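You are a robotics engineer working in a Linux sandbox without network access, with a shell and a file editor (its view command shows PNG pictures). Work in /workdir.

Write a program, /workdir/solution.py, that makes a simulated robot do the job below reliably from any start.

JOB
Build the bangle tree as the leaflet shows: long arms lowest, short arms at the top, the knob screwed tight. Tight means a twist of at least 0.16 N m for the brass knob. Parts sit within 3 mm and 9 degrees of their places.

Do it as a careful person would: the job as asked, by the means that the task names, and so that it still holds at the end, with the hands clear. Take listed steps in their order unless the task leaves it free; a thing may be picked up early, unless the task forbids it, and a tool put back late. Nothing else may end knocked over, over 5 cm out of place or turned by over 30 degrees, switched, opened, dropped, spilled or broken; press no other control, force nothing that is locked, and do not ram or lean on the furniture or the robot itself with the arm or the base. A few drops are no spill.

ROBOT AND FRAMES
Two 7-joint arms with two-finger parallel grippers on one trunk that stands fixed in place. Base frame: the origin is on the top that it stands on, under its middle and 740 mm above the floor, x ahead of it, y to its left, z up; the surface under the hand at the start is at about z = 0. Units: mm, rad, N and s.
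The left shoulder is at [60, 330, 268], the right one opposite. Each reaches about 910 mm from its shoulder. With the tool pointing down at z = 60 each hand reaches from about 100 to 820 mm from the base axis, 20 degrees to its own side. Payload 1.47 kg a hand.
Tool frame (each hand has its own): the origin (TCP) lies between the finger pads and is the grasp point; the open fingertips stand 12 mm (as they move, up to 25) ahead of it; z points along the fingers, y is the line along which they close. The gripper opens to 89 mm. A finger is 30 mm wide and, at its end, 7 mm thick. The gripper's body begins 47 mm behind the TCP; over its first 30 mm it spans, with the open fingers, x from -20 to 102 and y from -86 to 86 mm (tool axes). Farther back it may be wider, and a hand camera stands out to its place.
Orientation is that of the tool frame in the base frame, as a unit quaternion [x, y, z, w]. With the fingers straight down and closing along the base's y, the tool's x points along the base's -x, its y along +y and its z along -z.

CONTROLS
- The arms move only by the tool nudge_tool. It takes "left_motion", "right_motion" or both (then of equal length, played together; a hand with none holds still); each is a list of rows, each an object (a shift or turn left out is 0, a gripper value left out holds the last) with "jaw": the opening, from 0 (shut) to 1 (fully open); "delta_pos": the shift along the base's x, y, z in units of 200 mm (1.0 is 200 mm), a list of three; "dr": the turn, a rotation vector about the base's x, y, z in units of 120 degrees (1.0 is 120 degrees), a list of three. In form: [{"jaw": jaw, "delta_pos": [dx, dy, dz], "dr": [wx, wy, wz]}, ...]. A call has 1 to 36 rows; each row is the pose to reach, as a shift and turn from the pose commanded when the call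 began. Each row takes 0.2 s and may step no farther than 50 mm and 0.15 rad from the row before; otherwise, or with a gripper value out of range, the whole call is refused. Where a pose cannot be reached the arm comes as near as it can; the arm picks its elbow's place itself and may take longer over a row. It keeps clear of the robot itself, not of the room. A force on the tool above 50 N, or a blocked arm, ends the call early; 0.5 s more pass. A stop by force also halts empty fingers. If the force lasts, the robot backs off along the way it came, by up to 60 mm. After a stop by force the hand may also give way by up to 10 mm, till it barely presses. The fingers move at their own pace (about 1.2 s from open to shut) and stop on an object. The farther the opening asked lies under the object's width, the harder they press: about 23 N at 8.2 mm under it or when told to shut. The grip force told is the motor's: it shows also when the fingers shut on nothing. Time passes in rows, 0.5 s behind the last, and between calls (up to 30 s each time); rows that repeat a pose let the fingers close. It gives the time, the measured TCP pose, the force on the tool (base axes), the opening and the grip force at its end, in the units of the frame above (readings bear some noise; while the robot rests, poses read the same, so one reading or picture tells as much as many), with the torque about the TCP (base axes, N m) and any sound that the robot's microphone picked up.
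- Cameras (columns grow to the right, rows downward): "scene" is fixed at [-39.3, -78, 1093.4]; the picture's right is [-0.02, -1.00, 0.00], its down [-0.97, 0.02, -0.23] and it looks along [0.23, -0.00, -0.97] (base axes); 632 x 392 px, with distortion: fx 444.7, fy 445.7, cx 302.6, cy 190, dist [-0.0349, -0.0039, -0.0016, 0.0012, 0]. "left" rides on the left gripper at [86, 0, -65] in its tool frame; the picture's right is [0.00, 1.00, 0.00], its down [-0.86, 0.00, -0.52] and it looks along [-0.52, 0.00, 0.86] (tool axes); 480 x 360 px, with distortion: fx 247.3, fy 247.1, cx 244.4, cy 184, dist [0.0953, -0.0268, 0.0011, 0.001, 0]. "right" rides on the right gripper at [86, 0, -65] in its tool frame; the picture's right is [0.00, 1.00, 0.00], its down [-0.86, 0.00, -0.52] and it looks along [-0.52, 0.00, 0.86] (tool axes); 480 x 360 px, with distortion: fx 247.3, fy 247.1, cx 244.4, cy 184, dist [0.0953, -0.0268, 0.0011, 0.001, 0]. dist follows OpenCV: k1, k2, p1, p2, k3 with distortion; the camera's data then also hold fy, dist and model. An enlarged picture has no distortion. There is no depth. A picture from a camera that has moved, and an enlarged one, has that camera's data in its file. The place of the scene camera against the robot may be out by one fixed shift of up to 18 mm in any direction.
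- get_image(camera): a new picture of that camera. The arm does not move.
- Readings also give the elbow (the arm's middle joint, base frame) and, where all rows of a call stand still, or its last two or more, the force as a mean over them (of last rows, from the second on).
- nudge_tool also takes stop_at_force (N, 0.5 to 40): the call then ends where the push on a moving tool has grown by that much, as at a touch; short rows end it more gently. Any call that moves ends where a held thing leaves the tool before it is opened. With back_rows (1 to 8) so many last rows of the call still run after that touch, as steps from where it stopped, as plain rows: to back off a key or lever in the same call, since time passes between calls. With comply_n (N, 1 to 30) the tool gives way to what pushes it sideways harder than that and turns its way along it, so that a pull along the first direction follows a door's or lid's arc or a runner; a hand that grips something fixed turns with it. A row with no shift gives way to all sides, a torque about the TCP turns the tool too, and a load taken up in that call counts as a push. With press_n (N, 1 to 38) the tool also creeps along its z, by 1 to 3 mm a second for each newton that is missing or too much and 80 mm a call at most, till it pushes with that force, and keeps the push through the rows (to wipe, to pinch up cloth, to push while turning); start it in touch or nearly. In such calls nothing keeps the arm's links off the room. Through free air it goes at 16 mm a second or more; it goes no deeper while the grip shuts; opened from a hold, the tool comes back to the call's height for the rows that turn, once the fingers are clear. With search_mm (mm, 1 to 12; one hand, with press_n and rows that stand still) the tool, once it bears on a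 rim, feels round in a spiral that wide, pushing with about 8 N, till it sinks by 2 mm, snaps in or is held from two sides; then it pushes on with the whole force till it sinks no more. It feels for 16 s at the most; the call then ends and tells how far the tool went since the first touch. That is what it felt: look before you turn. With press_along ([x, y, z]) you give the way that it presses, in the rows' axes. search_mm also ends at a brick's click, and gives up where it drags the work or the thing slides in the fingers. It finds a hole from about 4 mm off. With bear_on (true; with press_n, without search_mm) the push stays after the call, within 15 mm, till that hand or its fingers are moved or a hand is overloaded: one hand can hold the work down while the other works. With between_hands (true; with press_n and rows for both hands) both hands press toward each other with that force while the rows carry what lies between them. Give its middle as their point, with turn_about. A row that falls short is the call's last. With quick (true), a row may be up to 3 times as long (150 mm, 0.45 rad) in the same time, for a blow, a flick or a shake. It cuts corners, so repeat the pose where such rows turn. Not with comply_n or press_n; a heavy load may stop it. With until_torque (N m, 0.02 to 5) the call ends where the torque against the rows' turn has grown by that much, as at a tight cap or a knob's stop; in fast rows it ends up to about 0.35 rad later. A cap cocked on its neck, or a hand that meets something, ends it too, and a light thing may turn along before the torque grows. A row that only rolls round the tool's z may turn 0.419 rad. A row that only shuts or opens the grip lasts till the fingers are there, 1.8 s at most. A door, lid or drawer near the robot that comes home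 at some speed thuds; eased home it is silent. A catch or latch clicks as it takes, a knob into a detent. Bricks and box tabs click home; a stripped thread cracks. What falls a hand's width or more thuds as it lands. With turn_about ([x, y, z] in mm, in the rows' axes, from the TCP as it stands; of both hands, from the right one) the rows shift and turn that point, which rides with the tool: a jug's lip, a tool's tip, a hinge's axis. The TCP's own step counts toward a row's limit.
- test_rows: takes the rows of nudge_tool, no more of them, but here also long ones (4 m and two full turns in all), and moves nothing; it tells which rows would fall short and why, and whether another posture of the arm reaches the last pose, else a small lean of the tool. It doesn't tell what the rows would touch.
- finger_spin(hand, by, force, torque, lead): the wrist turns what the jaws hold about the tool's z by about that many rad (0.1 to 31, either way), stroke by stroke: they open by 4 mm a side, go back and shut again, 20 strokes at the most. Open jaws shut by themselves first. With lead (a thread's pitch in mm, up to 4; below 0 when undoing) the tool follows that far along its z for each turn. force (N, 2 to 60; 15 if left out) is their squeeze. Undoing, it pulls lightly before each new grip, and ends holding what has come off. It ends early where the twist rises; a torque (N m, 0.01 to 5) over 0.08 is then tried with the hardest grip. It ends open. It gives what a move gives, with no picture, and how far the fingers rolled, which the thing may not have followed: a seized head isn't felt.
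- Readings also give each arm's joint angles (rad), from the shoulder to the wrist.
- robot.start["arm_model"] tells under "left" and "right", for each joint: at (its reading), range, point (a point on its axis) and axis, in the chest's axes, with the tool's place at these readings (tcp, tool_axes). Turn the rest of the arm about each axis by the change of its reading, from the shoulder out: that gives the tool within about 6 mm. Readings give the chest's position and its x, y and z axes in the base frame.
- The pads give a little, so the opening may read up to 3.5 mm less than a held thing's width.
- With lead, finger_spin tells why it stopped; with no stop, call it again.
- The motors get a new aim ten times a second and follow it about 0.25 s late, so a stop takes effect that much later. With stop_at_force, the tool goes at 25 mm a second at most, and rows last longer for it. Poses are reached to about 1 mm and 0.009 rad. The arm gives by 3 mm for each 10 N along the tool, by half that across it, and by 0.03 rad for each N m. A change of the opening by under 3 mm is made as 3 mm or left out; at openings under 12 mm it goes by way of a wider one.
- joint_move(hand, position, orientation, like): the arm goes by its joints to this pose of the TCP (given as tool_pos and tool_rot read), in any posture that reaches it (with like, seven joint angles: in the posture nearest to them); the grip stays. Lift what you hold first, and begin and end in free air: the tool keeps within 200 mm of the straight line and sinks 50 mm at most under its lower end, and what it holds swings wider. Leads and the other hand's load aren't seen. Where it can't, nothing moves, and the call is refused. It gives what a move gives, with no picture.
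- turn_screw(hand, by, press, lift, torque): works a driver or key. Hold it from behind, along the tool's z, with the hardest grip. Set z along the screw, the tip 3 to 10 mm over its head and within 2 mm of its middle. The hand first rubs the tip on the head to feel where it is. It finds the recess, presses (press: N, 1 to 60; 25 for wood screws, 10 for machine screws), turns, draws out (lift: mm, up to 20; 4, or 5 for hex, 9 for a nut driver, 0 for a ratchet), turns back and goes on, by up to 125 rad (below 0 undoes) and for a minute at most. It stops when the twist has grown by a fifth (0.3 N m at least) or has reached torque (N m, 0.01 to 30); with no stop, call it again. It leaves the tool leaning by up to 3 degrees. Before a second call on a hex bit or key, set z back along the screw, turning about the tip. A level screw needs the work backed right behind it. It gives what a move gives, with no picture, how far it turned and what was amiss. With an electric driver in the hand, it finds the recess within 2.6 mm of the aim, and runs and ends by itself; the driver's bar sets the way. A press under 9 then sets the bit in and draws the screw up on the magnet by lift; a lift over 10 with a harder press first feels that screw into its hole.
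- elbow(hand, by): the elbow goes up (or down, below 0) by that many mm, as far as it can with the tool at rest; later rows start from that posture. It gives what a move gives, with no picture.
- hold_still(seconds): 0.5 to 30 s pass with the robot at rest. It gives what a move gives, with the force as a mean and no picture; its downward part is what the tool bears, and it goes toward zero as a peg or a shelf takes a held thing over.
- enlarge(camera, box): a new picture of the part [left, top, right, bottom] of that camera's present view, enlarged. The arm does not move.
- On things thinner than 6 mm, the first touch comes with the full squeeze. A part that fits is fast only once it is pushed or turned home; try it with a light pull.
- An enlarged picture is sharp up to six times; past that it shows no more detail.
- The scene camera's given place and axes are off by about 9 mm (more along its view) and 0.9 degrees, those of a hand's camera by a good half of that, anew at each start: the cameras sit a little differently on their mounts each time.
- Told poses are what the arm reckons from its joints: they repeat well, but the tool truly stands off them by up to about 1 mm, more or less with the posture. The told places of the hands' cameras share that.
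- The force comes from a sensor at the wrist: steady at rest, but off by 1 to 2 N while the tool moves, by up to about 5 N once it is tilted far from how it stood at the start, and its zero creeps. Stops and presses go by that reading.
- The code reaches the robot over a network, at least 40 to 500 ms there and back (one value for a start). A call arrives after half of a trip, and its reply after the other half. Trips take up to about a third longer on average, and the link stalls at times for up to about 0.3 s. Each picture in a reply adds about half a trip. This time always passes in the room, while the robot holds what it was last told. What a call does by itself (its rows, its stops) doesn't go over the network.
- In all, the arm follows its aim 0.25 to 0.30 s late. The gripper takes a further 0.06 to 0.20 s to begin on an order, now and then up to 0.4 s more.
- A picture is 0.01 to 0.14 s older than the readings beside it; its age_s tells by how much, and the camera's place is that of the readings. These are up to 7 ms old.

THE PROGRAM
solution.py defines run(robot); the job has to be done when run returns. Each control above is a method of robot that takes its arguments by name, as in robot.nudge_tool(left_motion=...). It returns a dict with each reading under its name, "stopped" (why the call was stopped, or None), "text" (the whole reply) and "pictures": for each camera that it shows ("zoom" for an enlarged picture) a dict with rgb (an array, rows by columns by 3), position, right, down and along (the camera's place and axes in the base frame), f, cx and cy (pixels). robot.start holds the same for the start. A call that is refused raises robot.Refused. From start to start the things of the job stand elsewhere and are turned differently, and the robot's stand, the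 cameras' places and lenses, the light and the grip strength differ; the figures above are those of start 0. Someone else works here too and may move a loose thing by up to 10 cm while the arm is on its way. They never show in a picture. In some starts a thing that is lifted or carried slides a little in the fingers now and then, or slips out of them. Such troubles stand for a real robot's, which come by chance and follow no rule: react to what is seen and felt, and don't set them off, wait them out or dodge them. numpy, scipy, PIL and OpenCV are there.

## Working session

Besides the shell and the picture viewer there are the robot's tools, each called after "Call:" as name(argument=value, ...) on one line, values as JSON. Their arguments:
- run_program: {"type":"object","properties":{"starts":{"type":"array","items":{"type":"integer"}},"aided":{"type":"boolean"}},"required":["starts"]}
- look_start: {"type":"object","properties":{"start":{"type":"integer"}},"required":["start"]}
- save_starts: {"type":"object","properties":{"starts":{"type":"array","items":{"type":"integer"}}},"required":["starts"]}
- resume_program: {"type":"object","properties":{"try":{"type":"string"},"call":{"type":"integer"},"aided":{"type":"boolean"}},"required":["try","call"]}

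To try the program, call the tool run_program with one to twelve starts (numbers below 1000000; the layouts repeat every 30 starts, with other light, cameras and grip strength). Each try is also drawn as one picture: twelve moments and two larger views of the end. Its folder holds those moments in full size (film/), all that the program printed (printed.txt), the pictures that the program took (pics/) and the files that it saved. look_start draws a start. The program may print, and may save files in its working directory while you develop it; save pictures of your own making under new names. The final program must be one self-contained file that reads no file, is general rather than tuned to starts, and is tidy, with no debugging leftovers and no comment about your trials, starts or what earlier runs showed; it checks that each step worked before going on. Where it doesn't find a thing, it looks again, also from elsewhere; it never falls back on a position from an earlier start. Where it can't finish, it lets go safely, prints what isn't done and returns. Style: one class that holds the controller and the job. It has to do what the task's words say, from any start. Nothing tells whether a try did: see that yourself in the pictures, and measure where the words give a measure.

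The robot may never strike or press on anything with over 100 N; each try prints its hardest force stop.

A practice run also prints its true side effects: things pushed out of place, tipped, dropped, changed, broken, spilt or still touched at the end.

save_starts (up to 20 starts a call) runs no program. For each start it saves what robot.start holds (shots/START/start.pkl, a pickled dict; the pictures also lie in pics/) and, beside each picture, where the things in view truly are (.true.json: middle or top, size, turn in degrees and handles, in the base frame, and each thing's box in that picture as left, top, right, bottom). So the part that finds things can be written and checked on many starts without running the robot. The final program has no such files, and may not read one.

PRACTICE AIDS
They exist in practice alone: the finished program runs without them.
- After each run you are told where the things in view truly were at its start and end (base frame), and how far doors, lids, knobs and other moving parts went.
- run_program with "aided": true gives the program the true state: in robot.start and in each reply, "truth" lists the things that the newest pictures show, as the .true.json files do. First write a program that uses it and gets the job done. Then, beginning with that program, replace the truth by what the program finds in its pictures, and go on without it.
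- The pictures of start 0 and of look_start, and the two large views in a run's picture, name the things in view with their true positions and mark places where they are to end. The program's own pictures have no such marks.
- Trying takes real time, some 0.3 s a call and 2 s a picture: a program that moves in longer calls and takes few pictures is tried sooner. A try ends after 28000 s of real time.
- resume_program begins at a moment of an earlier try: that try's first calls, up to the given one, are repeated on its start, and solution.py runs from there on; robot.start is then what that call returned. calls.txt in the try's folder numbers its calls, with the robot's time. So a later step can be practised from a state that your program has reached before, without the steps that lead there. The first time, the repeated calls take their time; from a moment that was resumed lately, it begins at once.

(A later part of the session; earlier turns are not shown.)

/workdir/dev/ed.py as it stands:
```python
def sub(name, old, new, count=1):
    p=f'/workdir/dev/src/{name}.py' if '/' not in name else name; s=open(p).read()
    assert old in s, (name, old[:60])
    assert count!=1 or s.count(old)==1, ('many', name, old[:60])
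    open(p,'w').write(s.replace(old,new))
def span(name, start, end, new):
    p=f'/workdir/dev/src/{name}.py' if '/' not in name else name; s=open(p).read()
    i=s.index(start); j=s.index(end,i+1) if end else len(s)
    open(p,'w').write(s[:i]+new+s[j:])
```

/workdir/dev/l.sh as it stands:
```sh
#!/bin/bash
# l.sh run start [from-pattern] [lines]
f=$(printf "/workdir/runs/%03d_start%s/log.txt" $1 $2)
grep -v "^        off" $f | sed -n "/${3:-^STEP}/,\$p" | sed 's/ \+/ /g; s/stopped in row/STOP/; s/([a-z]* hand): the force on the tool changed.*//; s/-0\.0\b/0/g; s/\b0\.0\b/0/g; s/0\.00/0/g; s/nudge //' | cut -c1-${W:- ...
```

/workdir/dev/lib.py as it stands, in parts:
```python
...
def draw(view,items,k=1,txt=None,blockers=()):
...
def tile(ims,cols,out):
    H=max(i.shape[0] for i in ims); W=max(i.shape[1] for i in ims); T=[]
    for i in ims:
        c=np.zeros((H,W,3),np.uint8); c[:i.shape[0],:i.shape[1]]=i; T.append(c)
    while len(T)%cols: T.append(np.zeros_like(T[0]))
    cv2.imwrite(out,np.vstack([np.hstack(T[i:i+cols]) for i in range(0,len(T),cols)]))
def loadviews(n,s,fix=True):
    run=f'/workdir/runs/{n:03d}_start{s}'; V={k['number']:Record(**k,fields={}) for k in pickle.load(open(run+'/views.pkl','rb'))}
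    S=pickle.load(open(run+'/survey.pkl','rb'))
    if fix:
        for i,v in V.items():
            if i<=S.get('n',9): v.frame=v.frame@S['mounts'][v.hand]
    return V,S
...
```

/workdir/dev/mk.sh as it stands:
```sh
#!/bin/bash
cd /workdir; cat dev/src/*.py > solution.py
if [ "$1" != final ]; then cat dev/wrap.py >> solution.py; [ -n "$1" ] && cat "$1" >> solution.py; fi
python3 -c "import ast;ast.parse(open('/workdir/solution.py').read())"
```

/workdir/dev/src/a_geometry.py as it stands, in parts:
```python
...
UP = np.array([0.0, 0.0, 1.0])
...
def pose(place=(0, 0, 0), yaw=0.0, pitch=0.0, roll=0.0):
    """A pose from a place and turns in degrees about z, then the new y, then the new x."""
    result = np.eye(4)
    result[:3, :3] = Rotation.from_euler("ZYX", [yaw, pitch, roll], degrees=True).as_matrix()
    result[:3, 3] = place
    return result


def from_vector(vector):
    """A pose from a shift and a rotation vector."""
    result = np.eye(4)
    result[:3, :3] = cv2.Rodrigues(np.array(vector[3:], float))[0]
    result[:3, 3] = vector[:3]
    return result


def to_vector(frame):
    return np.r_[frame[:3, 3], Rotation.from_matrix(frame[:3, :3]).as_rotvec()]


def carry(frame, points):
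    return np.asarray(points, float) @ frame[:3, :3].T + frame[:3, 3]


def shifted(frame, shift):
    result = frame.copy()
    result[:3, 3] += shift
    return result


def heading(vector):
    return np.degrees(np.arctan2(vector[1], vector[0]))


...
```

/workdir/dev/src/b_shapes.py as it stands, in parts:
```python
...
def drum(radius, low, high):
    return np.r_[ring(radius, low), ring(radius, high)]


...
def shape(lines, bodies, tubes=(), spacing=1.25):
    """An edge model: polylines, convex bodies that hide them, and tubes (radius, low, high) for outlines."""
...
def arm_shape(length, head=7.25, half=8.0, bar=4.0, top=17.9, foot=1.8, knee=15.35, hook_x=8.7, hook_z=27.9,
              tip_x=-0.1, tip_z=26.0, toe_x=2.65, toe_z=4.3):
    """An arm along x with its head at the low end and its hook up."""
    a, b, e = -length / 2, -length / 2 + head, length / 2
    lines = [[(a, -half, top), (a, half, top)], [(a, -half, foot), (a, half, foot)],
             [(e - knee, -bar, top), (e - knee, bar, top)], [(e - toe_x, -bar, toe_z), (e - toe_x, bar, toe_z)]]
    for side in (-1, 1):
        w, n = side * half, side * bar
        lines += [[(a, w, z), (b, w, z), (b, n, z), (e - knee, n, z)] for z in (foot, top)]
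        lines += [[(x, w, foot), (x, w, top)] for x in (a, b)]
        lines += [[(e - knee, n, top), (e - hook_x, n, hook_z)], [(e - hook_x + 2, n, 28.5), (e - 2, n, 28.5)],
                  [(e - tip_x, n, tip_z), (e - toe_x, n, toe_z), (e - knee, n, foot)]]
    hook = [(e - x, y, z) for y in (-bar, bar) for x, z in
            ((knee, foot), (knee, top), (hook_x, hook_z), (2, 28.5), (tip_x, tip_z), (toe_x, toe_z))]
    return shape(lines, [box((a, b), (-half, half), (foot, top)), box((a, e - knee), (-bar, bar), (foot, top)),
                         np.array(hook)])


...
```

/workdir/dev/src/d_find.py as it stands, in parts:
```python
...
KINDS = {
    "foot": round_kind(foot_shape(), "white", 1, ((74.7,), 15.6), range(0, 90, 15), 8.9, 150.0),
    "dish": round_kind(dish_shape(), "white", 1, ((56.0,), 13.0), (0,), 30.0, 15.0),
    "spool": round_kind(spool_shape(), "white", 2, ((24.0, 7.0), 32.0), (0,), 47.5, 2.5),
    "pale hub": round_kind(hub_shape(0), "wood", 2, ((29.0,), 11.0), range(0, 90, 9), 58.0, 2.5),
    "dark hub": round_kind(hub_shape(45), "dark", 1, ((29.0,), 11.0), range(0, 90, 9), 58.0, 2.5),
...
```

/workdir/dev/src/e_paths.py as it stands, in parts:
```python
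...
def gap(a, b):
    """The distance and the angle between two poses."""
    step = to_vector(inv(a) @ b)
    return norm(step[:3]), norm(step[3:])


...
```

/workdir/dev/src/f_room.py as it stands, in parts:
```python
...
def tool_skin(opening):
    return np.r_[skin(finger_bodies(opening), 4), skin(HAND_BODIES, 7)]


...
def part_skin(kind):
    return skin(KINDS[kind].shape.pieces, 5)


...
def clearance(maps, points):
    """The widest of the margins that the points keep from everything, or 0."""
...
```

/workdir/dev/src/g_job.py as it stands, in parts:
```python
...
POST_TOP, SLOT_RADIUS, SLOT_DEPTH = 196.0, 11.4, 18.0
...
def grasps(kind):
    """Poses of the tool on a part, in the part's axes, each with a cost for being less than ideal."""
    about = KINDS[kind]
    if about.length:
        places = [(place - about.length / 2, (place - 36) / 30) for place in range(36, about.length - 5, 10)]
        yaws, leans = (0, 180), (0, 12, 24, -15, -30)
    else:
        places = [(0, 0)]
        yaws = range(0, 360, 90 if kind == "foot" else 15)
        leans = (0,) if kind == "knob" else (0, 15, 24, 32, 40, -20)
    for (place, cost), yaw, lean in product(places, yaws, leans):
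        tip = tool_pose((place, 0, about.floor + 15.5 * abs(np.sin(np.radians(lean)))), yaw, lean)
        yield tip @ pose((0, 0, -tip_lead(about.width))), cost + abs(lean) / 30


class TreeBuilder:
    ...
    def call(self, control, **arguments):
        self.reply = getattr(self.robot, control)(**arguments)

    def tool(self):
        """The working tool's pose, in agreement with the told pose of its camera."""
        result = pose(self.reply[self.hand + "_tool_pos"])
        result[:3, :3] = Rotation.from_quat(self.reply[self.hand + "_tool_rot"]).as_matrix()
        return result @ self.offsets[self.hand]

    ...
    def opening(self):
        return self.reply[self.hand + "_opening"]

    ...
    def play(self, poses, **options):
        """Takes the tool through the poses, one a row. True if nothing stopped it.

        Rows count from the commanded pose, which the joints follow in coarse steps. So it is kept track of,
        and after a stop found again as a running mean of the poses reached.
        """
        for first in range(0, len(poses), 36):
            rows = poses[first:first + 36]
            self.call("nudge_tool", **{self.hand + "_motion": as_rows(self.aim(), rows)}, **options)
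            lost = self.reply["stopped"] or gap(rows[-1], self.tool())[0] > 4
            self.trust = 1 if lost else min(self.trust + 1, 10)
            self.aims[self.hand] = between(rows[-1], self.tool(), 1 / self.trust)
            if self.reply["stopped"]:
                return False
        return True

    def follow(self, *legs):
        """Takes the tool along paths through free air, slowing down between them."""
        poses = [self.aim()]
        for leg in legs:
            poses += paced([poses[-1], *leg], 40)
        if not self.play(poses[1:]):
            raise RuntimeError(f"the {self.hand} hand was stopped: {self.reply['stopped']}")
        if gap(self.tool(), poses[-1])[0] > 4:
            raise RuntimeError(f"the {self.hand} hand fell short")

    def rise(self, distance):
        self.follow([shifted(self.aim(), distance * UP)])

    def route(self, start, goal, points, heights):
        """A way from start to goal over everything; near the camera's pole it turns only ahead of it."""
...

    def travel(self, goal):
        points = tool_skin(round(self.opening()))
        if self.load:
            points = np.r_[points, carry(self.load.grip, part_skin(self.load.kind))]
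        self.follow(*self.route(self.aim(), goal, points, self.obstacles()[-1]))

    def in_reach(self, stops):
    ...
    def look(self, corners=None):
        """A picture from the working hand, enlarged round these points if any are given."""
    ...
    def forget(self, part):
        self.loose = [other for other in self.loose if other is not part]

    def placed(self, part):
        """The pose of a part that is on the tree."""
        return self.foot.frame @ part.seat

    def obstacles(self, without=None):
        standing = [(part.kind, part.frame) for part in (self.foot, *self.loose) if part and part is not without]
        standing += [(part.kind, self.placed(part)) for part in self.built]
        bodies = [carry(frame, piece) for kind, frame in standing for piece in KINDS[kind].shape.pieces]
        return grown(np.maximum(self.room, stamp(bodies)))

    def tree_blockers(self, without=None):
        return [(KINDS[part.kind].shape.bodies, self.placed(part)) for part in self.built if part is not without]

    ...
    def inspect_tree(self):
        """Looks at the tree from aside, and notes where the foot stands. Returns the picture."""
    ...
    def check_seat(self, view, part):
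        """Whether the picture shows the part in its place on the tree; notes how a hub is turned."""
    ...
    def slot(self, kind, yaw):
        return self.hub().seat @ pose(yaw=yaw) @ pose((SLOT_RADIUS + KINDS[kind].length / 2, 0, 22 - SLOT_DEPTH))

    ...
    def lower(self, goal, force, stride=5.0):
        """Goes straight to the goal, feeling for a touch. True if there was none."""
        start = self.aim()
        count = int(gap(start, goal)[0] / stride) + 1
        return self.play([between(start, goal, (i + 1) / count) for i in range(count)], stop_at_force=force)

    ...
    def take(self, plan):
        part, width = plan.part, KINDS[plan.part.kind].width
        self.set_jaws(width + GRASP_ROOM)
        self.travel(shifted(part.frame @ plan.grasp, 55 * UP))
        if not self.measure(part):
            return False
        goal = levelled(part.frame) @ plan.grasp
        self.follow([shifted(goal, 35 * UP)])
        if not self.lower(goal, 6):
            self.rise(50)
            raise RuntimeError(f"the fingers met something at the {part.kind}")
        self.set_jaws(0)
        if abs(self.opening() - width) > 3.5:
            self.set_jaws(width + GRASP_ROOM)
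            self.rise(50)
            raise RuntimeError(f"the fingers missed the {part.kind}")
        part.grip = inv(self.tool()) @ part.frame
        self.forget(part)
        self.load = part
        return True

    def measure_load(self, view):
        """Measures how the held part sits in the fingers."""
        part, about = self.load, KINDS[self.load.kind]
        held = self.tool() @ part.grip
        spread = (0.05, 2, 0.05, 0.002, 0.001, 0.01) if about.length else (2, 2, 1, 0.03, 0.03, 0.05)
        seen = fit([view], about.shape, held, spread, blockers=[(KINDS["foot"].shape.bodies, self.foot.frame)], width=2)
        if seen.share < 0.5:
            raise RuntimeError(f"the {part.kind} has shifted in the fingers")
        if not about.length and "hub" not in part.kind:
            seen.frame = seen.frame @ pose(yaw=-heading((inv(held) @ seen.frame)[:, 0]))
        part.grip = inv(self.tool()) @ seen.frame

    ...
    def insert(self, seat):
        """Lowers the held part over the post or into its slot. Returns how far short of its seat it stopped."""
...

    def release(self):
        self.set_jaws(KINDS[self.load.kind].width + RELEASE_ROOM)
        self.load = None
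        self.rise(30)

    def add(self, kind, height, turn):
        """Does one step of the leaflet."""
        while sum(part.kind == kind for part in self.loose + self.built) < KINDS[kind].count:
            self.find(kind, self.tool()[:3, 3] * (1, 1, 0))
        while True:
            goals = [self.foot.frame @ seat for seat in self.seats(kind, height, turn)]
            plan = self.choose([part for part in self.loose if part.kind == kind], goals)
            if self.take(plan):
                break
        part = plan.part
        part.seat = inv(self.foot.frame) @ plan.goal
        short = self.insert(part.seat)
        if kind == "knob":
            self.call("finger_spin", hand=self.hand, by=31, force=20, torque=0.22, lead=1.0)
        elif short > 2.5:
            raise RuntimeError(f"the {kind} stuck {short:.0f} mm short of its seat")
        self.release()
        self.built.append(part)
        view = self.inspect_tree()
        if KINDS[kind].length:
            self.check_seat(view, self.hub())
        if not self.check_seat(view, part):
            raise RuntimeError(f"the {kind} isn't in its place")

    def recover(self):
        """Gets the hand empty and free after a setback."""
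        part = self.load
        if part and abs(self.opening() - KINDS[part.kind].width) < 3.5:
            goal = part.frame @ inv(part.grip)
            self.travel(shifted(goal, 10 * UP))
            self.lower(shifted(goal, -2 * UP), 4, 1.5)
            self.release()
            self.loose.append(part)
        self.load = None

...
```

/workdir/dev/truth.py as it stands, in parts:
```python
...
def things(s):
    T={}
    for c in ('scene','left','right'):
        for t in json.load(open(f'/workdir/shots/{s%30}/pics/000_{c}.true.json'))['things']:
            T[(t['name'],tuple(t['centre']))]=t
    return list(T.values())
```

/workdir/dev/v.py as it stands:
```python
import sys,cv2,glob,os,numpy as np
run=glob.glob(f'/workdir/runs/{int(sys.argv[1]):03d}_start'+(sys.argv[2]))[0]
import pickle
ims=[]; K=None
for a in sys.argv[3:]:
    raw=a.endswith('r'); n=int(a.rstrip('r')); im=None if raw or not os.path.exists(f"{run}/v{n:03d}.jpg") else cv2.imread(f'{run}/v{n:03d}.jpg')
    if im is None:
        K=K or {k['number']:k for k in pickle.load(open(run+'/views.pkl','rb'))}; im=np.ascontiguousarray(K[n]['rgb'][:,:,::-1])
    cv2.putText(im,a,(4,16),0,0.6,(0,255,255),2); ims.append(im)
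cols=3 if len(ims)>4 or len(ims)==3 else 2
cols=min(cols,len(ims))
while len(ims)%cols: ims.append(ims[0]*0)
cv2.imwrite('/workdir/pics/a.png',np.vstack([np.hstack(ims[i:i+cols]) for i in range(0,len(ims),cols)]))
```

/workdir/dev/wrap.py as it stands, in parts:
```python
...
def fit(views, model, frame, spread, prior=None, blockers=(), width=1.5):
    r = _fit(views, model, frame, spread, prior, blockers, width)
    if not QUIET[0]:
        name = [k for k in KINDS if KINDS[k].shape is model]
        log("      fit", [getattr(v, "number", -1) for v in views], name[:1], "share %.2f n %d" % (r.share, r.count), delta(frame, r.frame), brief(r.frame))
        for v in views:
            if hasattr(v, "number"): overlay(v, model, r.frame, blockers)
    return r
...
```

```bash
cd /workdir; W=200 dev/l.sh 20 2 "^survey" 60; ls runs/020_start0 | tr '\n' ' '
```

```text
survey cpu 72 {'left': array([-1.38, 2.92, 9.31, -0.31, -0.24, 0.24]), 'right': array([ 6.32, -2.93, 2.12, 0.31, 0.45, -0.74])}
 foot [279.8 -95.6 0|9.3 0 0] 2.10
 dish [370.5 -268.7 0|0 0 0] 2.01
 spool [411.7 -77.0 0|0 0 0] 2.84
 spool [198.7 -231.3 0|0 0 0] 1.88
 pale hub [317.2 -487.7 0|25.1 0 0] 0.76
 pale hub [148.9 -133.7 0|75.4 0 0] 0.75
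 dark hub [483.4 -455.7 0|83.0 0 0] 0.72
 knob [197.1 -418.4 0|0 0 0] 0.67
 long arm [354.6 58.7 0|4.3 0 0] 1.58
 long arm [337.7 101.6 0|-4.3 0 0] 1.38
 long arm [462.8 224.5 0|152.2 0 0] 1.28
 long arm [322.6 201.4 0|-9.9 0 0] 0.94
 medium arm [364.1 14.9 0|2.6 0 0] 2.07
 medium arm [471.8 150.0 0|-2.7 0 0] 1.53
 medium arm [139.4 89.9 0|-9.6 0 0] 0.98
 medium arm [303.7 299.9 0|42.9 0 0] 0.92
 short arm [269.1 240.4 0|-3.8 0 0] 1.03
 short arm [143.0 152.8 0|-14.3 0 0] 0.90
 short arm [151.8 200.1 0|3.8 0 0] 0.88
 short arm [114.7 250.0 0|-160.4 0 0] 0.70
 t119.3 r 11 [302.1 -133.6 259.9|119.9 -31.2 180.0] F [-0.3 -0.1 0.2] o 14.0 j3 0.3 j7 -2.1 e 544 

 File "solution.py", line 1175, in build
 self.measure_foot()
 ~~~~~~~~~~~~~~~~~^^
 File "solution.py", line 915, in measure_foot
 self.look_down_on(carry(foot.frame, (0, 0, 130)), 230)
 ~~~~~~~~~~~~~~~~~^^^^^^^^^^^^^^^^^^^^^^^^^^^^^^^^^^^^^
 File "solution.py", line 909, in look_down_on
 return self.travel(tool)
 ~~~~~~~~~~~^^^^^^
 File "solution.py", line 809, in travel
 self.follow(*self.route(self.aim(), goal, points, self.obstacles()[-1]))
 ~~~~~~~~~~~^^^^^^^^^^^^^^^^^^^^^^^^^^^^^^^^^^^^^^^^^^^^^^^^^^^^^^^^^^^^^
 File "solution.py", line 790, in follow
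 raise RuntimeError(f"the {self.hand} hand fell short")
RuntimeError: the right hand fell short

wall 173 cpu 73 {'nudge_tool': [19, 48.3], 'joint_move': [3, 10.1], 'hold_still': [13, 13.5], 'enlarge': [13, 14.4], 'test_rows': [1, 13.7]}
calls.txt film film.png log.txt pics printed.txt solution.py states survey.pkl v014.jpg v015.jpg v016.jpg v017.jpg v018.jpg v019.jpg v020.jpg v021.jpg v022.jpg v023.jpg v024.jpg v025.jpg v026.jpg v027.jpg v028.jpg v029.jpg v030.jpg v033.jpg v034.jpg v035.jpg v036.jpg v037.jpg v038.jpg v039.jpg v040.jpg v041.jpg v042.jpg v043.jpg v044.jpg v045.jpg v046.jpg v047.jpg views.pkl 
```

```bash
cd /workdir; python3 dev/v.py 20 0 25 30 34 35 36 37
```

```text
(no output)
```

View /workdir/pics/a.png

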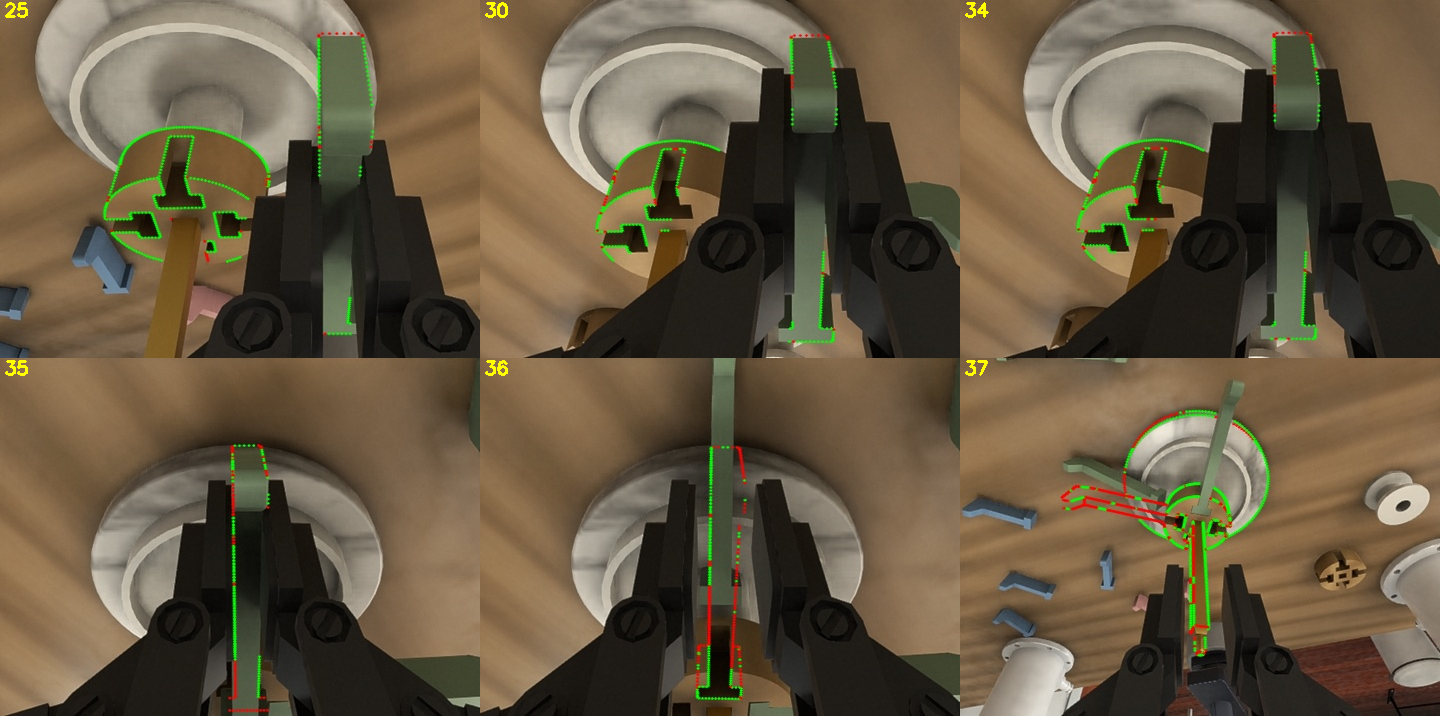

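```bash
cd /workdir; cat > dev/t10.py <<'E'
exec(open('/workdir/dev/lib.py').read())
V,S=loadviews(20,0)
hub=KINDS['pale hub'].shape; arm=KINDS['long arm'].shape; foot=KINDS['foot'].shape
F=pose((302.2,-73.4,0),57.7); H=F@pose((0,0,56))
def br(T):
    e=Rotation.from_matrix(T[:3,:3]).as_euler('ZYX',degrees=True); return "[%.2f %.2f %.2f|%.2f %.2f %.2f]"%(*T[:3,3],*e)
A={25:pose((326.9,-149.8,104.2),-32.1),30:pose((377.8,-46.4,104.1),57.7),34:pose((377.9,-47.1,103.4),57.5)}
for n in (25,30,34,23,28):
    bl=[(foot.bodies,F)]+([(arm.bodies,A[n])] if n in A else [])
    for sz in (1,0.3,0.05):
        r=fit([V[n]],hub,H,(1,1,sz,.001,.001,.01),blockers=bl); print(n,sz,br(r.frame),'%.2f %d'%(r.share,r.count))
    r=fit([V[n]],foot,F,(1,1,1,.001,.001,.01),blockers=[(hub.bodies,H),(KINDS['dish'].shape.bodies,F@pose((0,0,16)))]+bl[1:]); print('   foot',br(r.frame),'%.2f %d'%(r.share,r.count))
E
python3 dev/t10.py; cat dev/truth.py; grep -B1 -A1 "t119.3" runs/020_start2/log.txt; python3 -c "
import sys; sys.path.insert(0,'dev')
from truth import *
print(things(0))" | cut -c1-2500
```

```text
25 1 [301.97 -72.53 56.69|57.75 0.01 0.03] 0.94 364
25 0.3 [301.91 -72.44 56.61|57.76 0.00 0.03] 0.94 365
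25 0.05 [301.49 -71.89 56.11|57.73 -0.04 0.06] 0.94 365
   foot [302.07 -73.37 0.62|57.49 0.01 0.01] 0.94 148
30 1 [303.54 -73.02 57.68|58.00 0.00 0.06] 0.89 201
30 0.3 [302.97 -73.45 57.09|57.99 0.01 0.08] 0.87 196
30 0.05 [302.00 -74.17 56.06|57.90 -0.00 0.11] 0.82 185
   foot [302.76 -73.23 0.40|57.67 -0.01 0.01] 0.92 73
34 1 [304.01 -72.37 58.66|57.91 -0.00 0.09] 0.88 205
34 0.3 [303.02 -73.08 57.64|57.82 -0.01 0.13] 0.83 195
34 0.05 [301.57 -74.10 56.05|57.44 -0.04 0.11] 0.74 171
   foot [302.69 -72.99 0.40|57.67 0.00 0.01] 0.94 73
23 1 [301.53 -73.01 55.25|57.62 0.02 0.00] 0.79 373
23 0.3 [301.79 -72.99 55.66|57.63 0.02 0.01] 0.78 370
23 0.05 [301.99 -72.98 55.99|57.64 0.02 0.01] 0.79 376
   foot [302.03 -73.39 0.40|58.03 0.03 -0.05] 0.82 397
28 1 [301.87 -73.65 55.49|57.77 0.01 0.06] 0.73 352
28 0.3 [302.02 -73.53 55.79|57.75 0.01 0.06] 0.72 345
28 0.05 [302.11 -73.46 55.99|57.78 0.01 0.06] 0.72 347
   foot [302.25 -73.46 0.38|56.89 -0.01 -0.03] 0.72 350
import json
def things(s):
    T={}
    for c in ('scene','left','right'):
        for t in json.load(open(f'/workdir/shots/{s%30}/pics/000_{c}.true.json'))['things']:
            T[(t['name'],tuple(t['centre']))]=t
    return list(T.values())
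   short arm [114.7 250.0 0.0|-160.4 0.0 0.0] 0.70
    t119.3 r nudge 11 [302.1 -133.6 259.9|119.9 -31.2 180.0] F [-0.3 -0.1  0.2] o 14.0 j3 0.3 j7 -2.1 e 544 
        off [ 2.29 -3.37  0.2 ] 0.24 deg
[{'name': 'marble foot', 'centre': [303.0, -72.0, 98.0], 'size': [150.0, 150.0, 196.0], 'yaw': 58.0, 'tilt': 0, 'foot_top_z': [0.0, 196.0], 'box': [326, -8, 502, 94]}, {'name': 'pin dish', 'centre': [429.0, -261.0, 20.0], 'size': [112.0, 112.0, 40.0], 'yaw': 165.0, 'tilt': 0, 'foot_top_z': [0.0, 40.0], 'box': [214, 91, 281, 159]}, {'name': 'pale hub', 'centre': [118.0, -210.0, 11.0], 'size': [58.0, 58.0, 22.0], 'yaw': 179.0, 'tilt': 0, 'foot_top_z': [0.0, 22.0]}, {'name': 'long arm', 'centre': [454.0, -16.0, 14.0], 'size': [103.0, 16.0, 28.0], 'yaw': -113.0, 'tilt': 0, 'foot_top_z': [0.0, 29.0], 'box': [365, 125, 425, 157]}, {'name': 'long arm', 'centre': [391.0, 71.0, 14.0], 'size': [103.0, 16.0, 28.0], 'yaw': 3.0, 'tilt': 0, 'foot_top_z': [0.0, 29.0], 'box': [450, 58, 493, 135]}, {'name': 'long arm', 'centre': [469.0, 154.0, 14.0], 'size': [103.0, 16.0, 28.0], 'yaw': 4.0, 'tilt': 0, 'foot_top_z': [0.0, 29.0], 'box': [481, 130, 499, 178]}, {'name': 'long arm', 'centre': [541.0, 238.0, 14.0], 'size': [103.0, 16.0, 28.0], 'yaw': 171.0, 'tilt': 0, 'foot_top_z': [0.0, 29.0]}, {'name': 'spool', 'centre': [551.0, -411.0, 16.0], 'size': [48.0, 48.0, 32.0], 'yaw': -8.0, 'tilt': 0, 'foot_top_z': [0.0, 32.0], 'box': [154, 176, 185, 207]}, {'name': 'dark hub', 'centre': [248.0, -384.0, 11.0], 'size': [58.0, 58.0, 22.0], 'yaw': 7.0, 'tilt': 0, 'foot_top_z': [0.0, 22.0], 'box': [128, -3, 175, 16]}, {'name': 'medium arm', 'centre': [426.0, 267.0, 14.0], 'size': [84.0, 16.0, 28.0], 'yaw': -115.0, 'tilt': 0, 'foot_top_z': [0.0, 29.0]}, {'name': 'medium arm', 'centre': [331.0, 296.0, 14.0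], 'size': [84.0, 16.0, 28.0], 'yaw': -159.0, 'tilt': 0, 'foot_top_z': [0.0, 29.0]}, {'name': 'medium arm', 'centre': [122.0, -5.0, 14.0], 'size': [84.0, 16.0, 28.0], 'yaw': -1.0, 'tilt': 0, 'foot_top_z': [0.0, 29.0]}, {'name': 'medium arm', 'centre': [121.0, 60.0, 14.0], 'size': [84.0, 16.0, 28.0], 'yaw': 18.0, 'tilt': 0, 'foot_top_z': [0.0, 29.0]}, {'name': 'spool', 'centre': [219.0, -268.0, 16.0], 'size': [48.0, 48.0, 32.0], 'yaw': -12.0, 'tilt': 0, 'foot_top_z': [0.0, 32.0]}, {'name': 'pale hub', 'centre': [301.0, -228.0, 11.0], 'size': [58.0, 58.0, 22.0], 'yaw': 79.0, 'tilt': 0, 'foot_top_z': [0.0, 22.0], 'box': [250, 9, 294, 61]}, {'name': 'short arm', 'centre': [226.0, 81.0, 14.0], 'size': [65.0, 16.0, 28.0], 'yaw': -29.0, 'tilt': 0, 'foot_top_z': [0.0, 29.0]}]
```

```bash
cd /workdir; cat > dev/t10.py <<'E'
exec(open('/workdir/dev/lib.py').read())
V,S=loadviews(20,0)
hub=KINDS['pale hub'].shape; arm=KINDS['long arm'].shape; foot=KINDS['foot'].shape
F=pose((302.2,-73.4,0),57.7); H=F@pose((0,0,56))
def dl(a,b):
    v=to_vector(inv(a)@b); return "(%.2f %.2f %.2f|%.2f %.2f %.2f)"%(*v[:3],*np.degrees(v[3:]))
A={25:pose((326.9,-149.8,104.2),-32.1,.1),30:pose((377.8,-46.4,104.1),57.7),34:pose((377.9,-47.1,103.4),57.5,-.1),26:pose((355.1,-106.1,60.2),-32.1,.1),35:pose((337.9,-20.0,61.9),58.1,0)}
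for n in A:
    bl=[(foot.bodies,F)]
    for sp in ((.05,2,.05,.002,.001,.01),(.2,2,1.5,.002,.03,.01),(1.5,2,1.5,.002,.03,.01)):
        r=fit([V[n]],arm,A[n],sp,blockers=bl,width=2); print(n,sp[0],dl(A[n],r.frame),'head',carry(inv(A[n])@r.frame,(-48,0,2))-(-48,0,2),'%.2f %d'%(r.share,r.count))
ims=[]
for n in (25,26):
    v=V[n]; im=draw(v,[(arm,A[n])],2); ims.append(im)
tile(ims,2,'pics/a.png')
E
python3 dev/t10.py
```

```text
25 0.05 (-0.02 0.03 0.02|-0.21 -0.02 -0.06) head [-0.02  0.08 -0.  ] 0.84 90
25 0.2 (-0.04 -0.53 0.29|-0.11 -0.37 0.65) head [-0.05 -1.07 -0.01] 0.81 160
25 1.5 (-0.15 0.02 0.20|-0.22 -0.34 -0.06) head [-0.16  0.08 -0.08] 0.92 98
30 0.05 (-0.00 0.03 -0.02|-0.04 -0.04 -0.04) head [-0.    0.07 -0.05] 0.80 90
30 0.2 (-0.02 0.02 0.29|-0.08 -0.57 -0.04) head [-0.04  0.05 -0.18] 0.86 96
30 1.5 (-0.12 0.02 0.20|-0.07 -0.51 -0.04) head [-0.14  0.05 -0.22] 0.87 97
34 0.05 (0.00 -0.06 -0.01|-0.00 -0.03 0.04) head [ 0.   -0.09 -0.03] 0.76 87
34 0.2 (0.00 -0.06 0.48|-0.01 -0.79 0.04) head [-0.02 -0.09 -0.19] 0.87 99
34 1.5 (0.02 -0.06 0.49|-0.02 -0.80 0.04) head [-0.   -0.09 -0.18] 0.87 99
26 0.05 (0.00 -0.54 -0.01|0.16 -0.02 0.69) head [ 0.01 -1.13 -0.02] 0.79 158
26 0.2 (0.07 -0.56 0.34|0.11 -0.50 0.69) head [ 0.06 -1.14 -0.07] 0.86 159
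26 1.5 (0.35 -0.57 0.56|0.08 -0.64 0.70) head [ 0.34 -1.16  0.03] 0.83 149
35 0.05 (0.01 -0.58 0.02|0.04 0.02 0.39) head [ 0.01 -0.91  0.03] 0.56 124
35 0.2 (0.15 -0.55 0.26|0.05 3.07 0.45) head [ 0.32 -0.93  2.82] 0.61 135
35 1.5 (1.28 -0.52 2.36|0.03 3.40 0.46) head [ 1.48 -0.91  5.2 ] 0.67 148
```

View /workdir/pics/a.png

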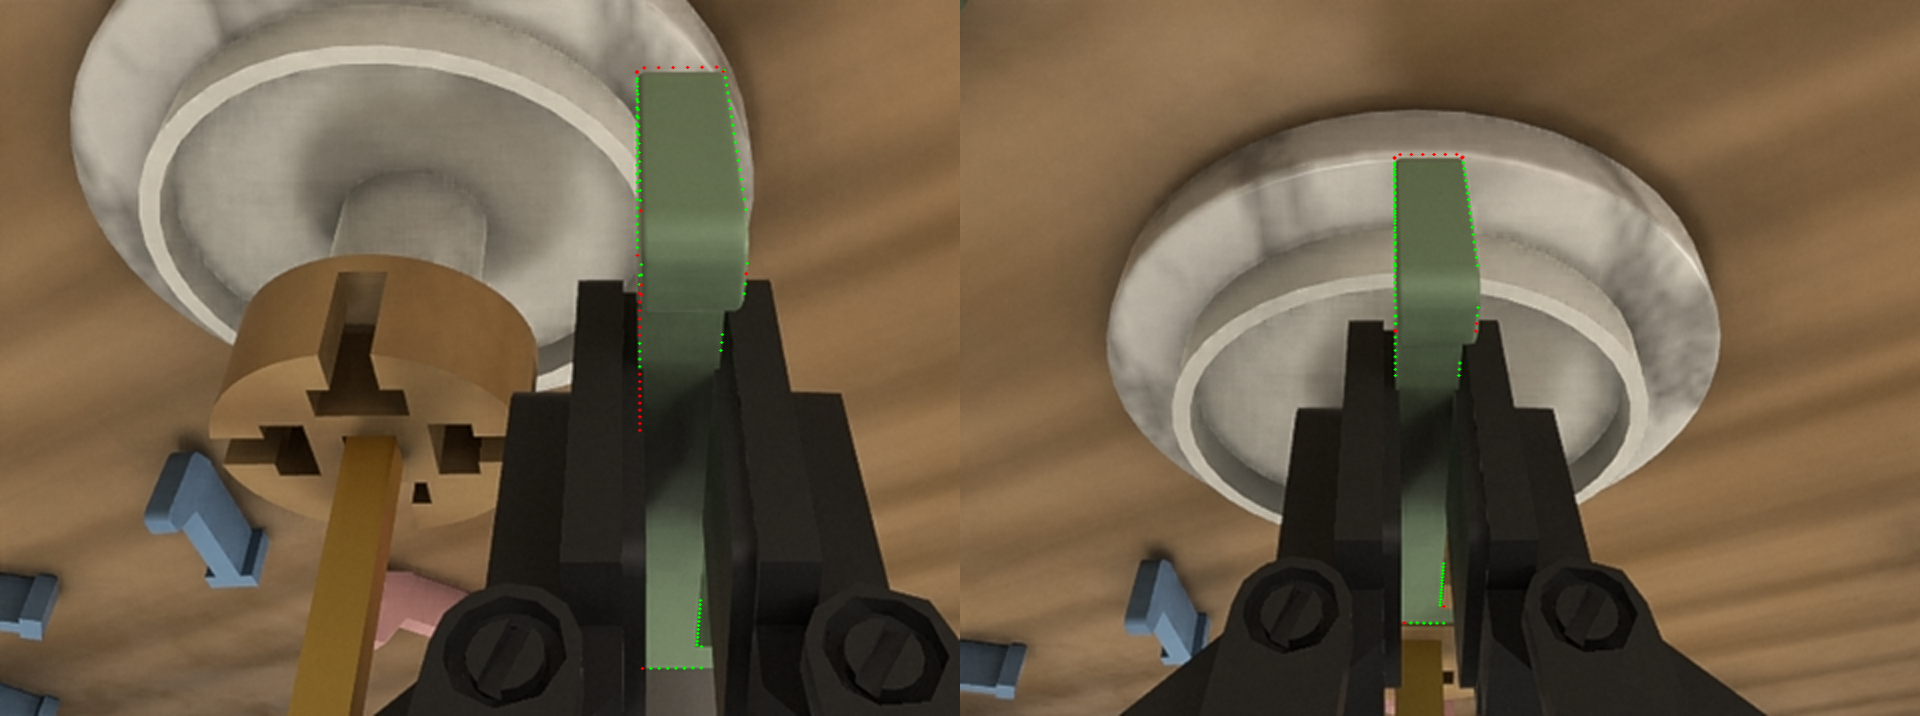

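```bash
cd /workdir; python3 - <<'E'
import sys; sys.path.insert(0,'dev')
from truth import *
import numpy as np, collections
job=('marble foot','pin dish','pale hub','dark hub','spool','long arm','medium arm','short arm','brass knob')
print(collections.Counter(t['name'] for s in range(30) for t in things(s)))
for s in range(30):
    T=things(s); f=[t for t in T if t['name']=='marble foot']
    n=sum(t['name'] in job for t in T)
    f=f[0]['centre'] if f else [np.nan]*3
    print(s,n,f[:2],'dR %.0f dL %.0f'%(np.hypot(f[0]-60,f[1]+330),np.hypot(f[0]-60,f[1]-330)),[(t['name'][:7],[int(x) for x in t['centre'][:2]],t['yaw']) for t in T if t['name'] not in job] if s<3 else '')
print([t for t in things(0) if t['name'] not in job])
E
```

```text
Counter({'long arm': 120, 'medium arm': 115, 'spool': 58, 'pale hub': 55, 'short arm': 44, 'marble foot': 30, 'pin dish': 30, 'dark hub': 28})
0 16 [303.0, -72.0] dR 354 dL 470 []
1 16 [339.0, -46.0] dR 398 dL 468 []
2 16 [280.0, -95.0] dR 322 dL 479 []
3 16 [230.0, -365.0] dR 174 dL 715 
4 16 [277.0, 30.0] dR 420 dL 370 
5 16 [275.0, -52.0] dR 351 dL 438 
6 16 [331.0, -56.0] dR 385 dL 472 
7 16 [261.0, -346.0] dR 202 dL 705 
8 16 [231.0, -461.0] dR 215 dL 809 
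9 16 [217.0, -345.0] dR 158 dL 693 
10 16 [330.0, -45.0] dR 393 dL 462 
11 16 [315.0, -56.0] dR 374 dL 463 
12 16 [339.0, -360.0] dR 281 dL 744 
13 16 [202.0, -490.0] dR 214 dL 832 
14 16 [269.0, -385.0] dR 216 dL 745 
15 16 [275.0, -228.0] dR 238 dL 598 
16 16 [361.0, -140.0] dR 356 dL 558 
17 16 [308.0, -131.0] dR 318 dL 523 
18 16 [365.0, -281.0] dR 309 dL 683 
19 16 [355.0, -328.0] dR 295 dL 721 
20 16 [278.0, -358.0] dR 220 dL 722 
21 16 [401.0, -71.0] dR 428 dL 526 
22 16 [404.0, -429.0] dR 358 dL 833 
23 16 [297.0, -131.0] dR 309 dL 518 
24 16 [291.0, -510.0] dR 293 dL 871 
25 16 [346.0, -111.0] dR 360 dL 526 
26 16 [363.0, -195.0] dR 332 dL 606 
27 16 [361.0, -469.0] dR 332 dL 854 
28 16 [276.0, -40.0] dR 362 dL 428 
29 16 [427.0, 92.0] dR 559 dL 437 
[]
```

View /workdir/pics/lay0.png

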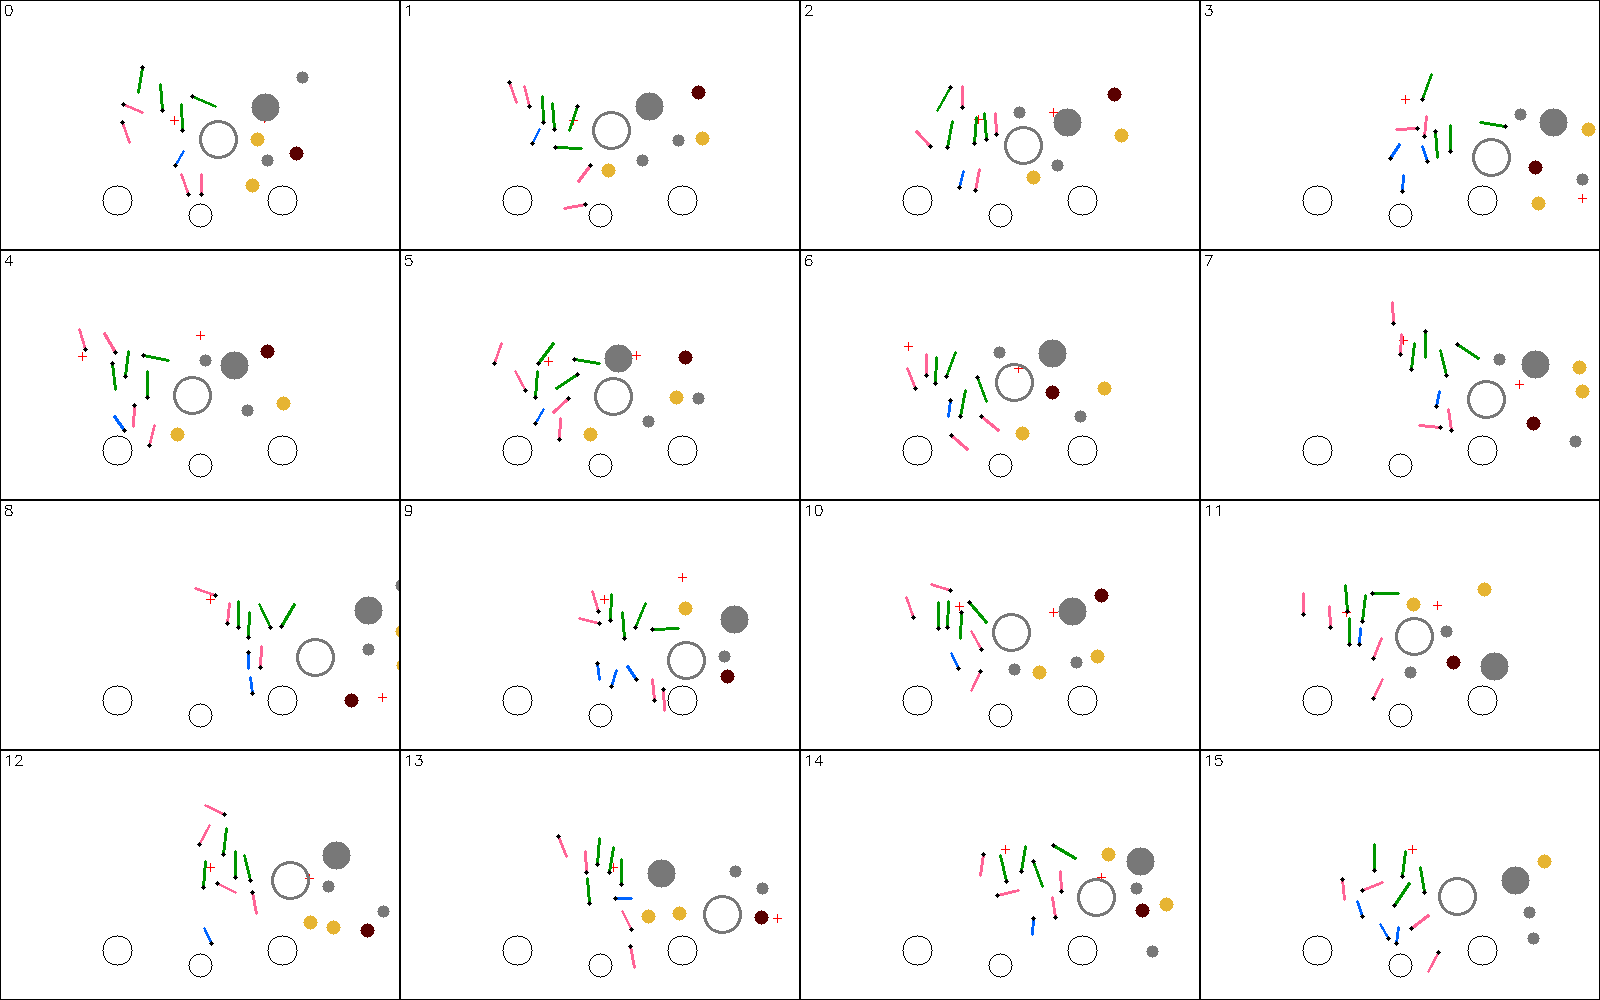

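```bash
cd /workdir; python3 - <<'E'
import sys; sys.path.insert(0,'/workdir/dev')
from ed import *
print(open('/workdir/dev/ed.py').read())
sub('b_shapes','toe_z=4.3','toe_z=4.7')
sub('g_job','''gap(rows[-1], self.tool())[0] > 4
''','''gap(rows[-1], self.tool())[0] > 8
''')
sub('g_job','''        if gap(self.tool(), poses[-1])[0] > 4:''','''        if gap(self.tool(), poses[-1])[0] > 12:''')
sub('g_job','''[(place - about.length / 2, (place - 36) / 30) for place in range(36, about.length - 5, 10)]''','''[(place - about.length / 2, (place - 36) / 10) for place in (36, 42, 48)]''')
sub('g_job','''    def travel(self, goal):
        points = tool_skin(round(self.opening()))
        if self.load:
            points = np.r_[points, carry(self.load.grip, part_skin(self.load.kind))]
        self.follow(*self.route(self.aim(), goal, points, self.obstacles()[-1]))
''','''    def moving_points(self):
        """The surface of the hand and of its load, in the tool's axes."""
        points = tool_skin(round(self.opening()))
        return np.r_[points, carry(self.load.grip, part_skin(self.load.kind))] if self.load else points

    def travel(self, goal):
        self.follow(*self.route(self.aim(), goal, self.moving_points(), self.obstacles()[-1]))
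''')
sub('g_job','''        part.grip = inv(self.tool()) @ part.frame
        self.forget(part)''','''        part.grip = from_vector(to_vector(inv(self.tool()) @ part.frame @ plan.grasp) * (1, 0, 1, 0, 1, 0)) @ inv(plan.grasp)
        self.forget(part)''')
span('g_job','    def measure_load(self, view):','    def release(self):','''    def holding(self):
        return abs(self.opening() - KINDS[self.load.kind].width) < 3.5

    def measure_load(self, *corners):
        """Measures how the held part sits in the fingers, in a picture that also shows these corners."""
        part, about = self.load, KINDS[self.load.kind]
        view = self.look(np.vstack([carry(self.tool() @ part.grip, about.shape.corners), *corners]))
        held, blockers = self.tool() @ part.grip, [(KINDS["foot"].shape.bodies, self.foot.frame), *self.tree_blockers()]
        spread = (0.3, 0.5, 1.5, 0.001, 0.03, 0.001) if about.length else (2, 2, 1, 0.03, 0.03, 0.05)
        seen = fit([view], about.shape, held, spread, blockers=blockers, width=2)
        if seen.share < 0.5:
            raise RuntimeError(f"the {part.kind} has shifted in the fingers")
        if not about.length and "hub" not in part.kind:
            seen.frame = seen.frame @ pose(yaw=-heading((inv(held) @ seen.frame)[:, 0]))
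        part.grip = inv(self.tool()) @ seen.frame
        view.blockers.append((about.shape.bodies, seen.frame))
        return view

    def seat_pose(self):
        """The tool's pose with the held part in its seat."""
        return self.placed(self.load) @ inv(self.load.grip)

    def sight_post(self):
        """Brings the held part just over the post. Returns the tool's pose at the seat, as seen from there."""
        for height in (7, 3):
            view = self.measure_load(carry(self.foot.frame, drum(10, POST_TOP - 70, POST_TOP)))
            found = fit([view], KINDS["foot"].shape, self.foot.frame, (1, 1, 0.5, 0.001, 0.001, 0.005), blockers=self.tree_blockers())
            aim = found.frame @ self.load.seat @ inv(self.load.grip)
            self.follow([shifted(aim, (POST_TOP - self.load.seat[2, 3] + height) * UP)])
        return aim

    def sight_slot(self):
        """Looks at the hub from both sides of the slot. Returns the tool's pose at the seat, as seen from there."""
        hub, model, maps, views = self.placed(self.hub()), KINDS[self.hub().kind].shape, self.obstacles(), []
        for side in (-55, 55):
            stop = shifted(self.seat_pose(), (SLOT_DEPTH + 22) * UP + self.seat_pose()[:3, 1] * side)
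            if clearance(maps, carry(stop, self.moving_points())):
                self.follow([stop])
                views.append(self.measure_load(carry(hub, model.corners)))
        blockers = [(KINDS["foot"].shape.bodies, self.foot.frame), *self.tree_blockers(self.hub())]
        found = fit(views, model, hub, (1, 1, 0.5, 0.001, 0.001, 0.01), blockers=blockers)
        aim = found.frame @ inv(hub) @ self.seat_pose()
        self.follow([shifted(aim, (SLOT_DEPTH + 18) * UP)], [shifted(aim, (SLOT_DEPTH + 3) * UP)])
        return aim

    def insert(self):
        """Lowers the held part over the post or into its slot; where it sticks, tries again a little to the side."""
        part, length = self.load, KINDS[self.load.kind].length
        depth = SLOT_DEPTH if length else POST_TOP - part.seat[2, 3]
        self.travel(shifted(self.seat_pose(), (depth + (22 if length else 12)) * UP))
        for bias in (0, 1, -1):
            aim = self.sight_slot() if length else self.sight_post()
            aim = shifted(aim, bias * np.cross(aim[:3, 1], UP))
            for height, stride in ((depth + 2.5, 5), (max(depth - 20, 3), 1.2), (3, 5), (-1.5, 1))[not bias:]:
                if self.tool()[2, 3] > aim[2, 3] + height + 0.4 and not self.lower(shifted(aim, height * UP), 3 if length else 4, stride):
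                    break
            if not self.holding():
                return
            if length:
                self.measure_load()
            if carry(self.tool() @ part.grip, (-length / 2, 0, 0))[2] < part.seat[2, 3] + (10 if part.kind == "knob" else 2):
                return
            self.rise(aim[2, 3] + depth + 12 - self.aim()[2, 3])
        raise RuntimeError(f"the {part.kind} doesn't go into its place")

''')
span('g_job','        short = self.insert(part.seat)','    def recover(self):','''        self.insert()
        if kind == "knob":
            self.screw_down()
        self.release()
        self.built.append(part)
        view = self.inspect_tree()
        if KINDS[kind].length:
            self.check_seat(view, self.hub())
        if not self.check_seat(view, part):
            self.built.pop()
            raise RuntimeError(f"the {kind} isn't in its place")

    def screw_down(self):
        for _ in range(4):
            self.call("finger_spin", hand=self.hand, by=31, force=20, torque=0.22, lead=1.0)
            self.aims.pop(self.hand)
            self.aims[self.hand] = self.tool()
            if "tight" in self.reply["text"] or "twist" in self.reply["text"]:
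                break

''')
sub('g_job','if part and abs(self.opening() - KINDS[part.kind].width) < 3.5:','if part and self.holding():')
E
dev/mk.sh; grep -n "seat" dev/src/g_job.py | head -50 | cut -c1-60 | wc -l
```

```text
def sub(name, old, new, count=1):
    p=f'/workdir/dev/src/{name}.py' if '/' not in name else name; s=open(p).read()
    assert old in s, (name, old[:60])
    assert count!=1 or s.count(old)==1, ('many', name, old[:60])
    open(p,'w').write(s.replace(old,new))
def span(name, start, end, new):
    p=f'/workdir/dev/src/{name}.py' if '/' not in name else name; s=open(p).read()
    i=s.index(start); j=s.index(end,i+1) if end else len(s)
    open(p,'w').write(s[:i]+new+s[j:])

21
```

Call:
run_program(starts=[0])

```text
start 0: the program ran to its end; ended at 969 s after 604 calls; force stops 0; side effects: none; picture: runs/021_start0/film.png
truly, at the start (base frame, mm): marble foot middle [303.0, -72.0, 98.0], turned 58.0 degrees; pin dish middle [429.0, -261.0, 20.0], turned 165.0 degrees; pale hub middle [118.0, -210.0, 11.0], turned 179.0 degrees; long arm middle [454.0, -16.0, 14.0], turned -113.0 degrees; long arm middle [391.0, 71.0, 14.0], turned 3.0 degrees; long arm middle [469.0, 154.0, 14.0], turned 4.0 degrees; long arm middle [541.0, 238.0, 14.0], turned 171.0 degrees; spool middle [551.0, -411.0, 16.0], turned -8.0 degrees; dark hub middle [248.0, -384.0, 11.0], turned 7.0 degrees; medium arm middle [426.0, 267.0, 14.0], turned -115.0 degrees; medium arm middle [331.0, 296.0, 14.0], turned -159.0 degrees; medium arm middle [122.0, -5.0, 14.0], turned -1.0 degrees; medium arm middle [121.0, 60.0, 14.0], turned 18.0 degrees; spool middle [219.0, -268.0, 16.0], turned -12.0 degrees; pale hub middle [301.0, -228.0, 11.0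], turned 79.0 degrees; short arm middle [226.0, 81.0, 14.0], turned -29.0 degrees
truly, at the end (base frame, mm): marble foot middle [303.0, -72.0, 98.0], turned 58.0 degrees; pin dish middle [303.0, -72.0, 36.0], turned 162.0 degrees; pale hub middle [302.0, -72.0, 175.0], turned 148.0 degrees; long arm middle [250.0, -38.0, 73.0], turned 148.0 degrees; long arm middle [356.0, -106.0, 73.0], turned -32.0 degrees; long arm middle [337.0, -19.0, 73.0], turned 58.0 degrees; long arm middle [270.0, -125.0, 73.0], turned -122.0 degrees; spool middle [303.0, -73.0, 94.0], turned 50.0 degrees; dark hub middle [303.0, -72.0, 121.0], turned 13.0 degrees; medium arm middle [315.0, -125.0, 127.0], turned -77.0 degrees; medium arm middle [250.0, -84.0, 127.0], turned -167.0 degrees; medium arm middle [291.0, -20.0, 127.0], turned 103.0 degrees; medium arm middle [355.0, -60.0, 127.0], turned 13.0 degrees; spool middle [302.0, -72.0, 148.0], turned -15.0 degrees; pale hub middle [303.0, -72.0, 67.0], turned 58.0 degrees; short arm middle [278.0, -110.0, 181.0], turned -122.0 degrees
{}
Setback: no way found to take the short arm to its place
Setback: no way found to take the short arm to its place
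Setback: no way found to take the short arm to its place
Setback: no way found to take the short arm to its place
Setback: no way found to take the short arm to its place
RuntimeError: too many setbacks
t 968.3 built 17
```

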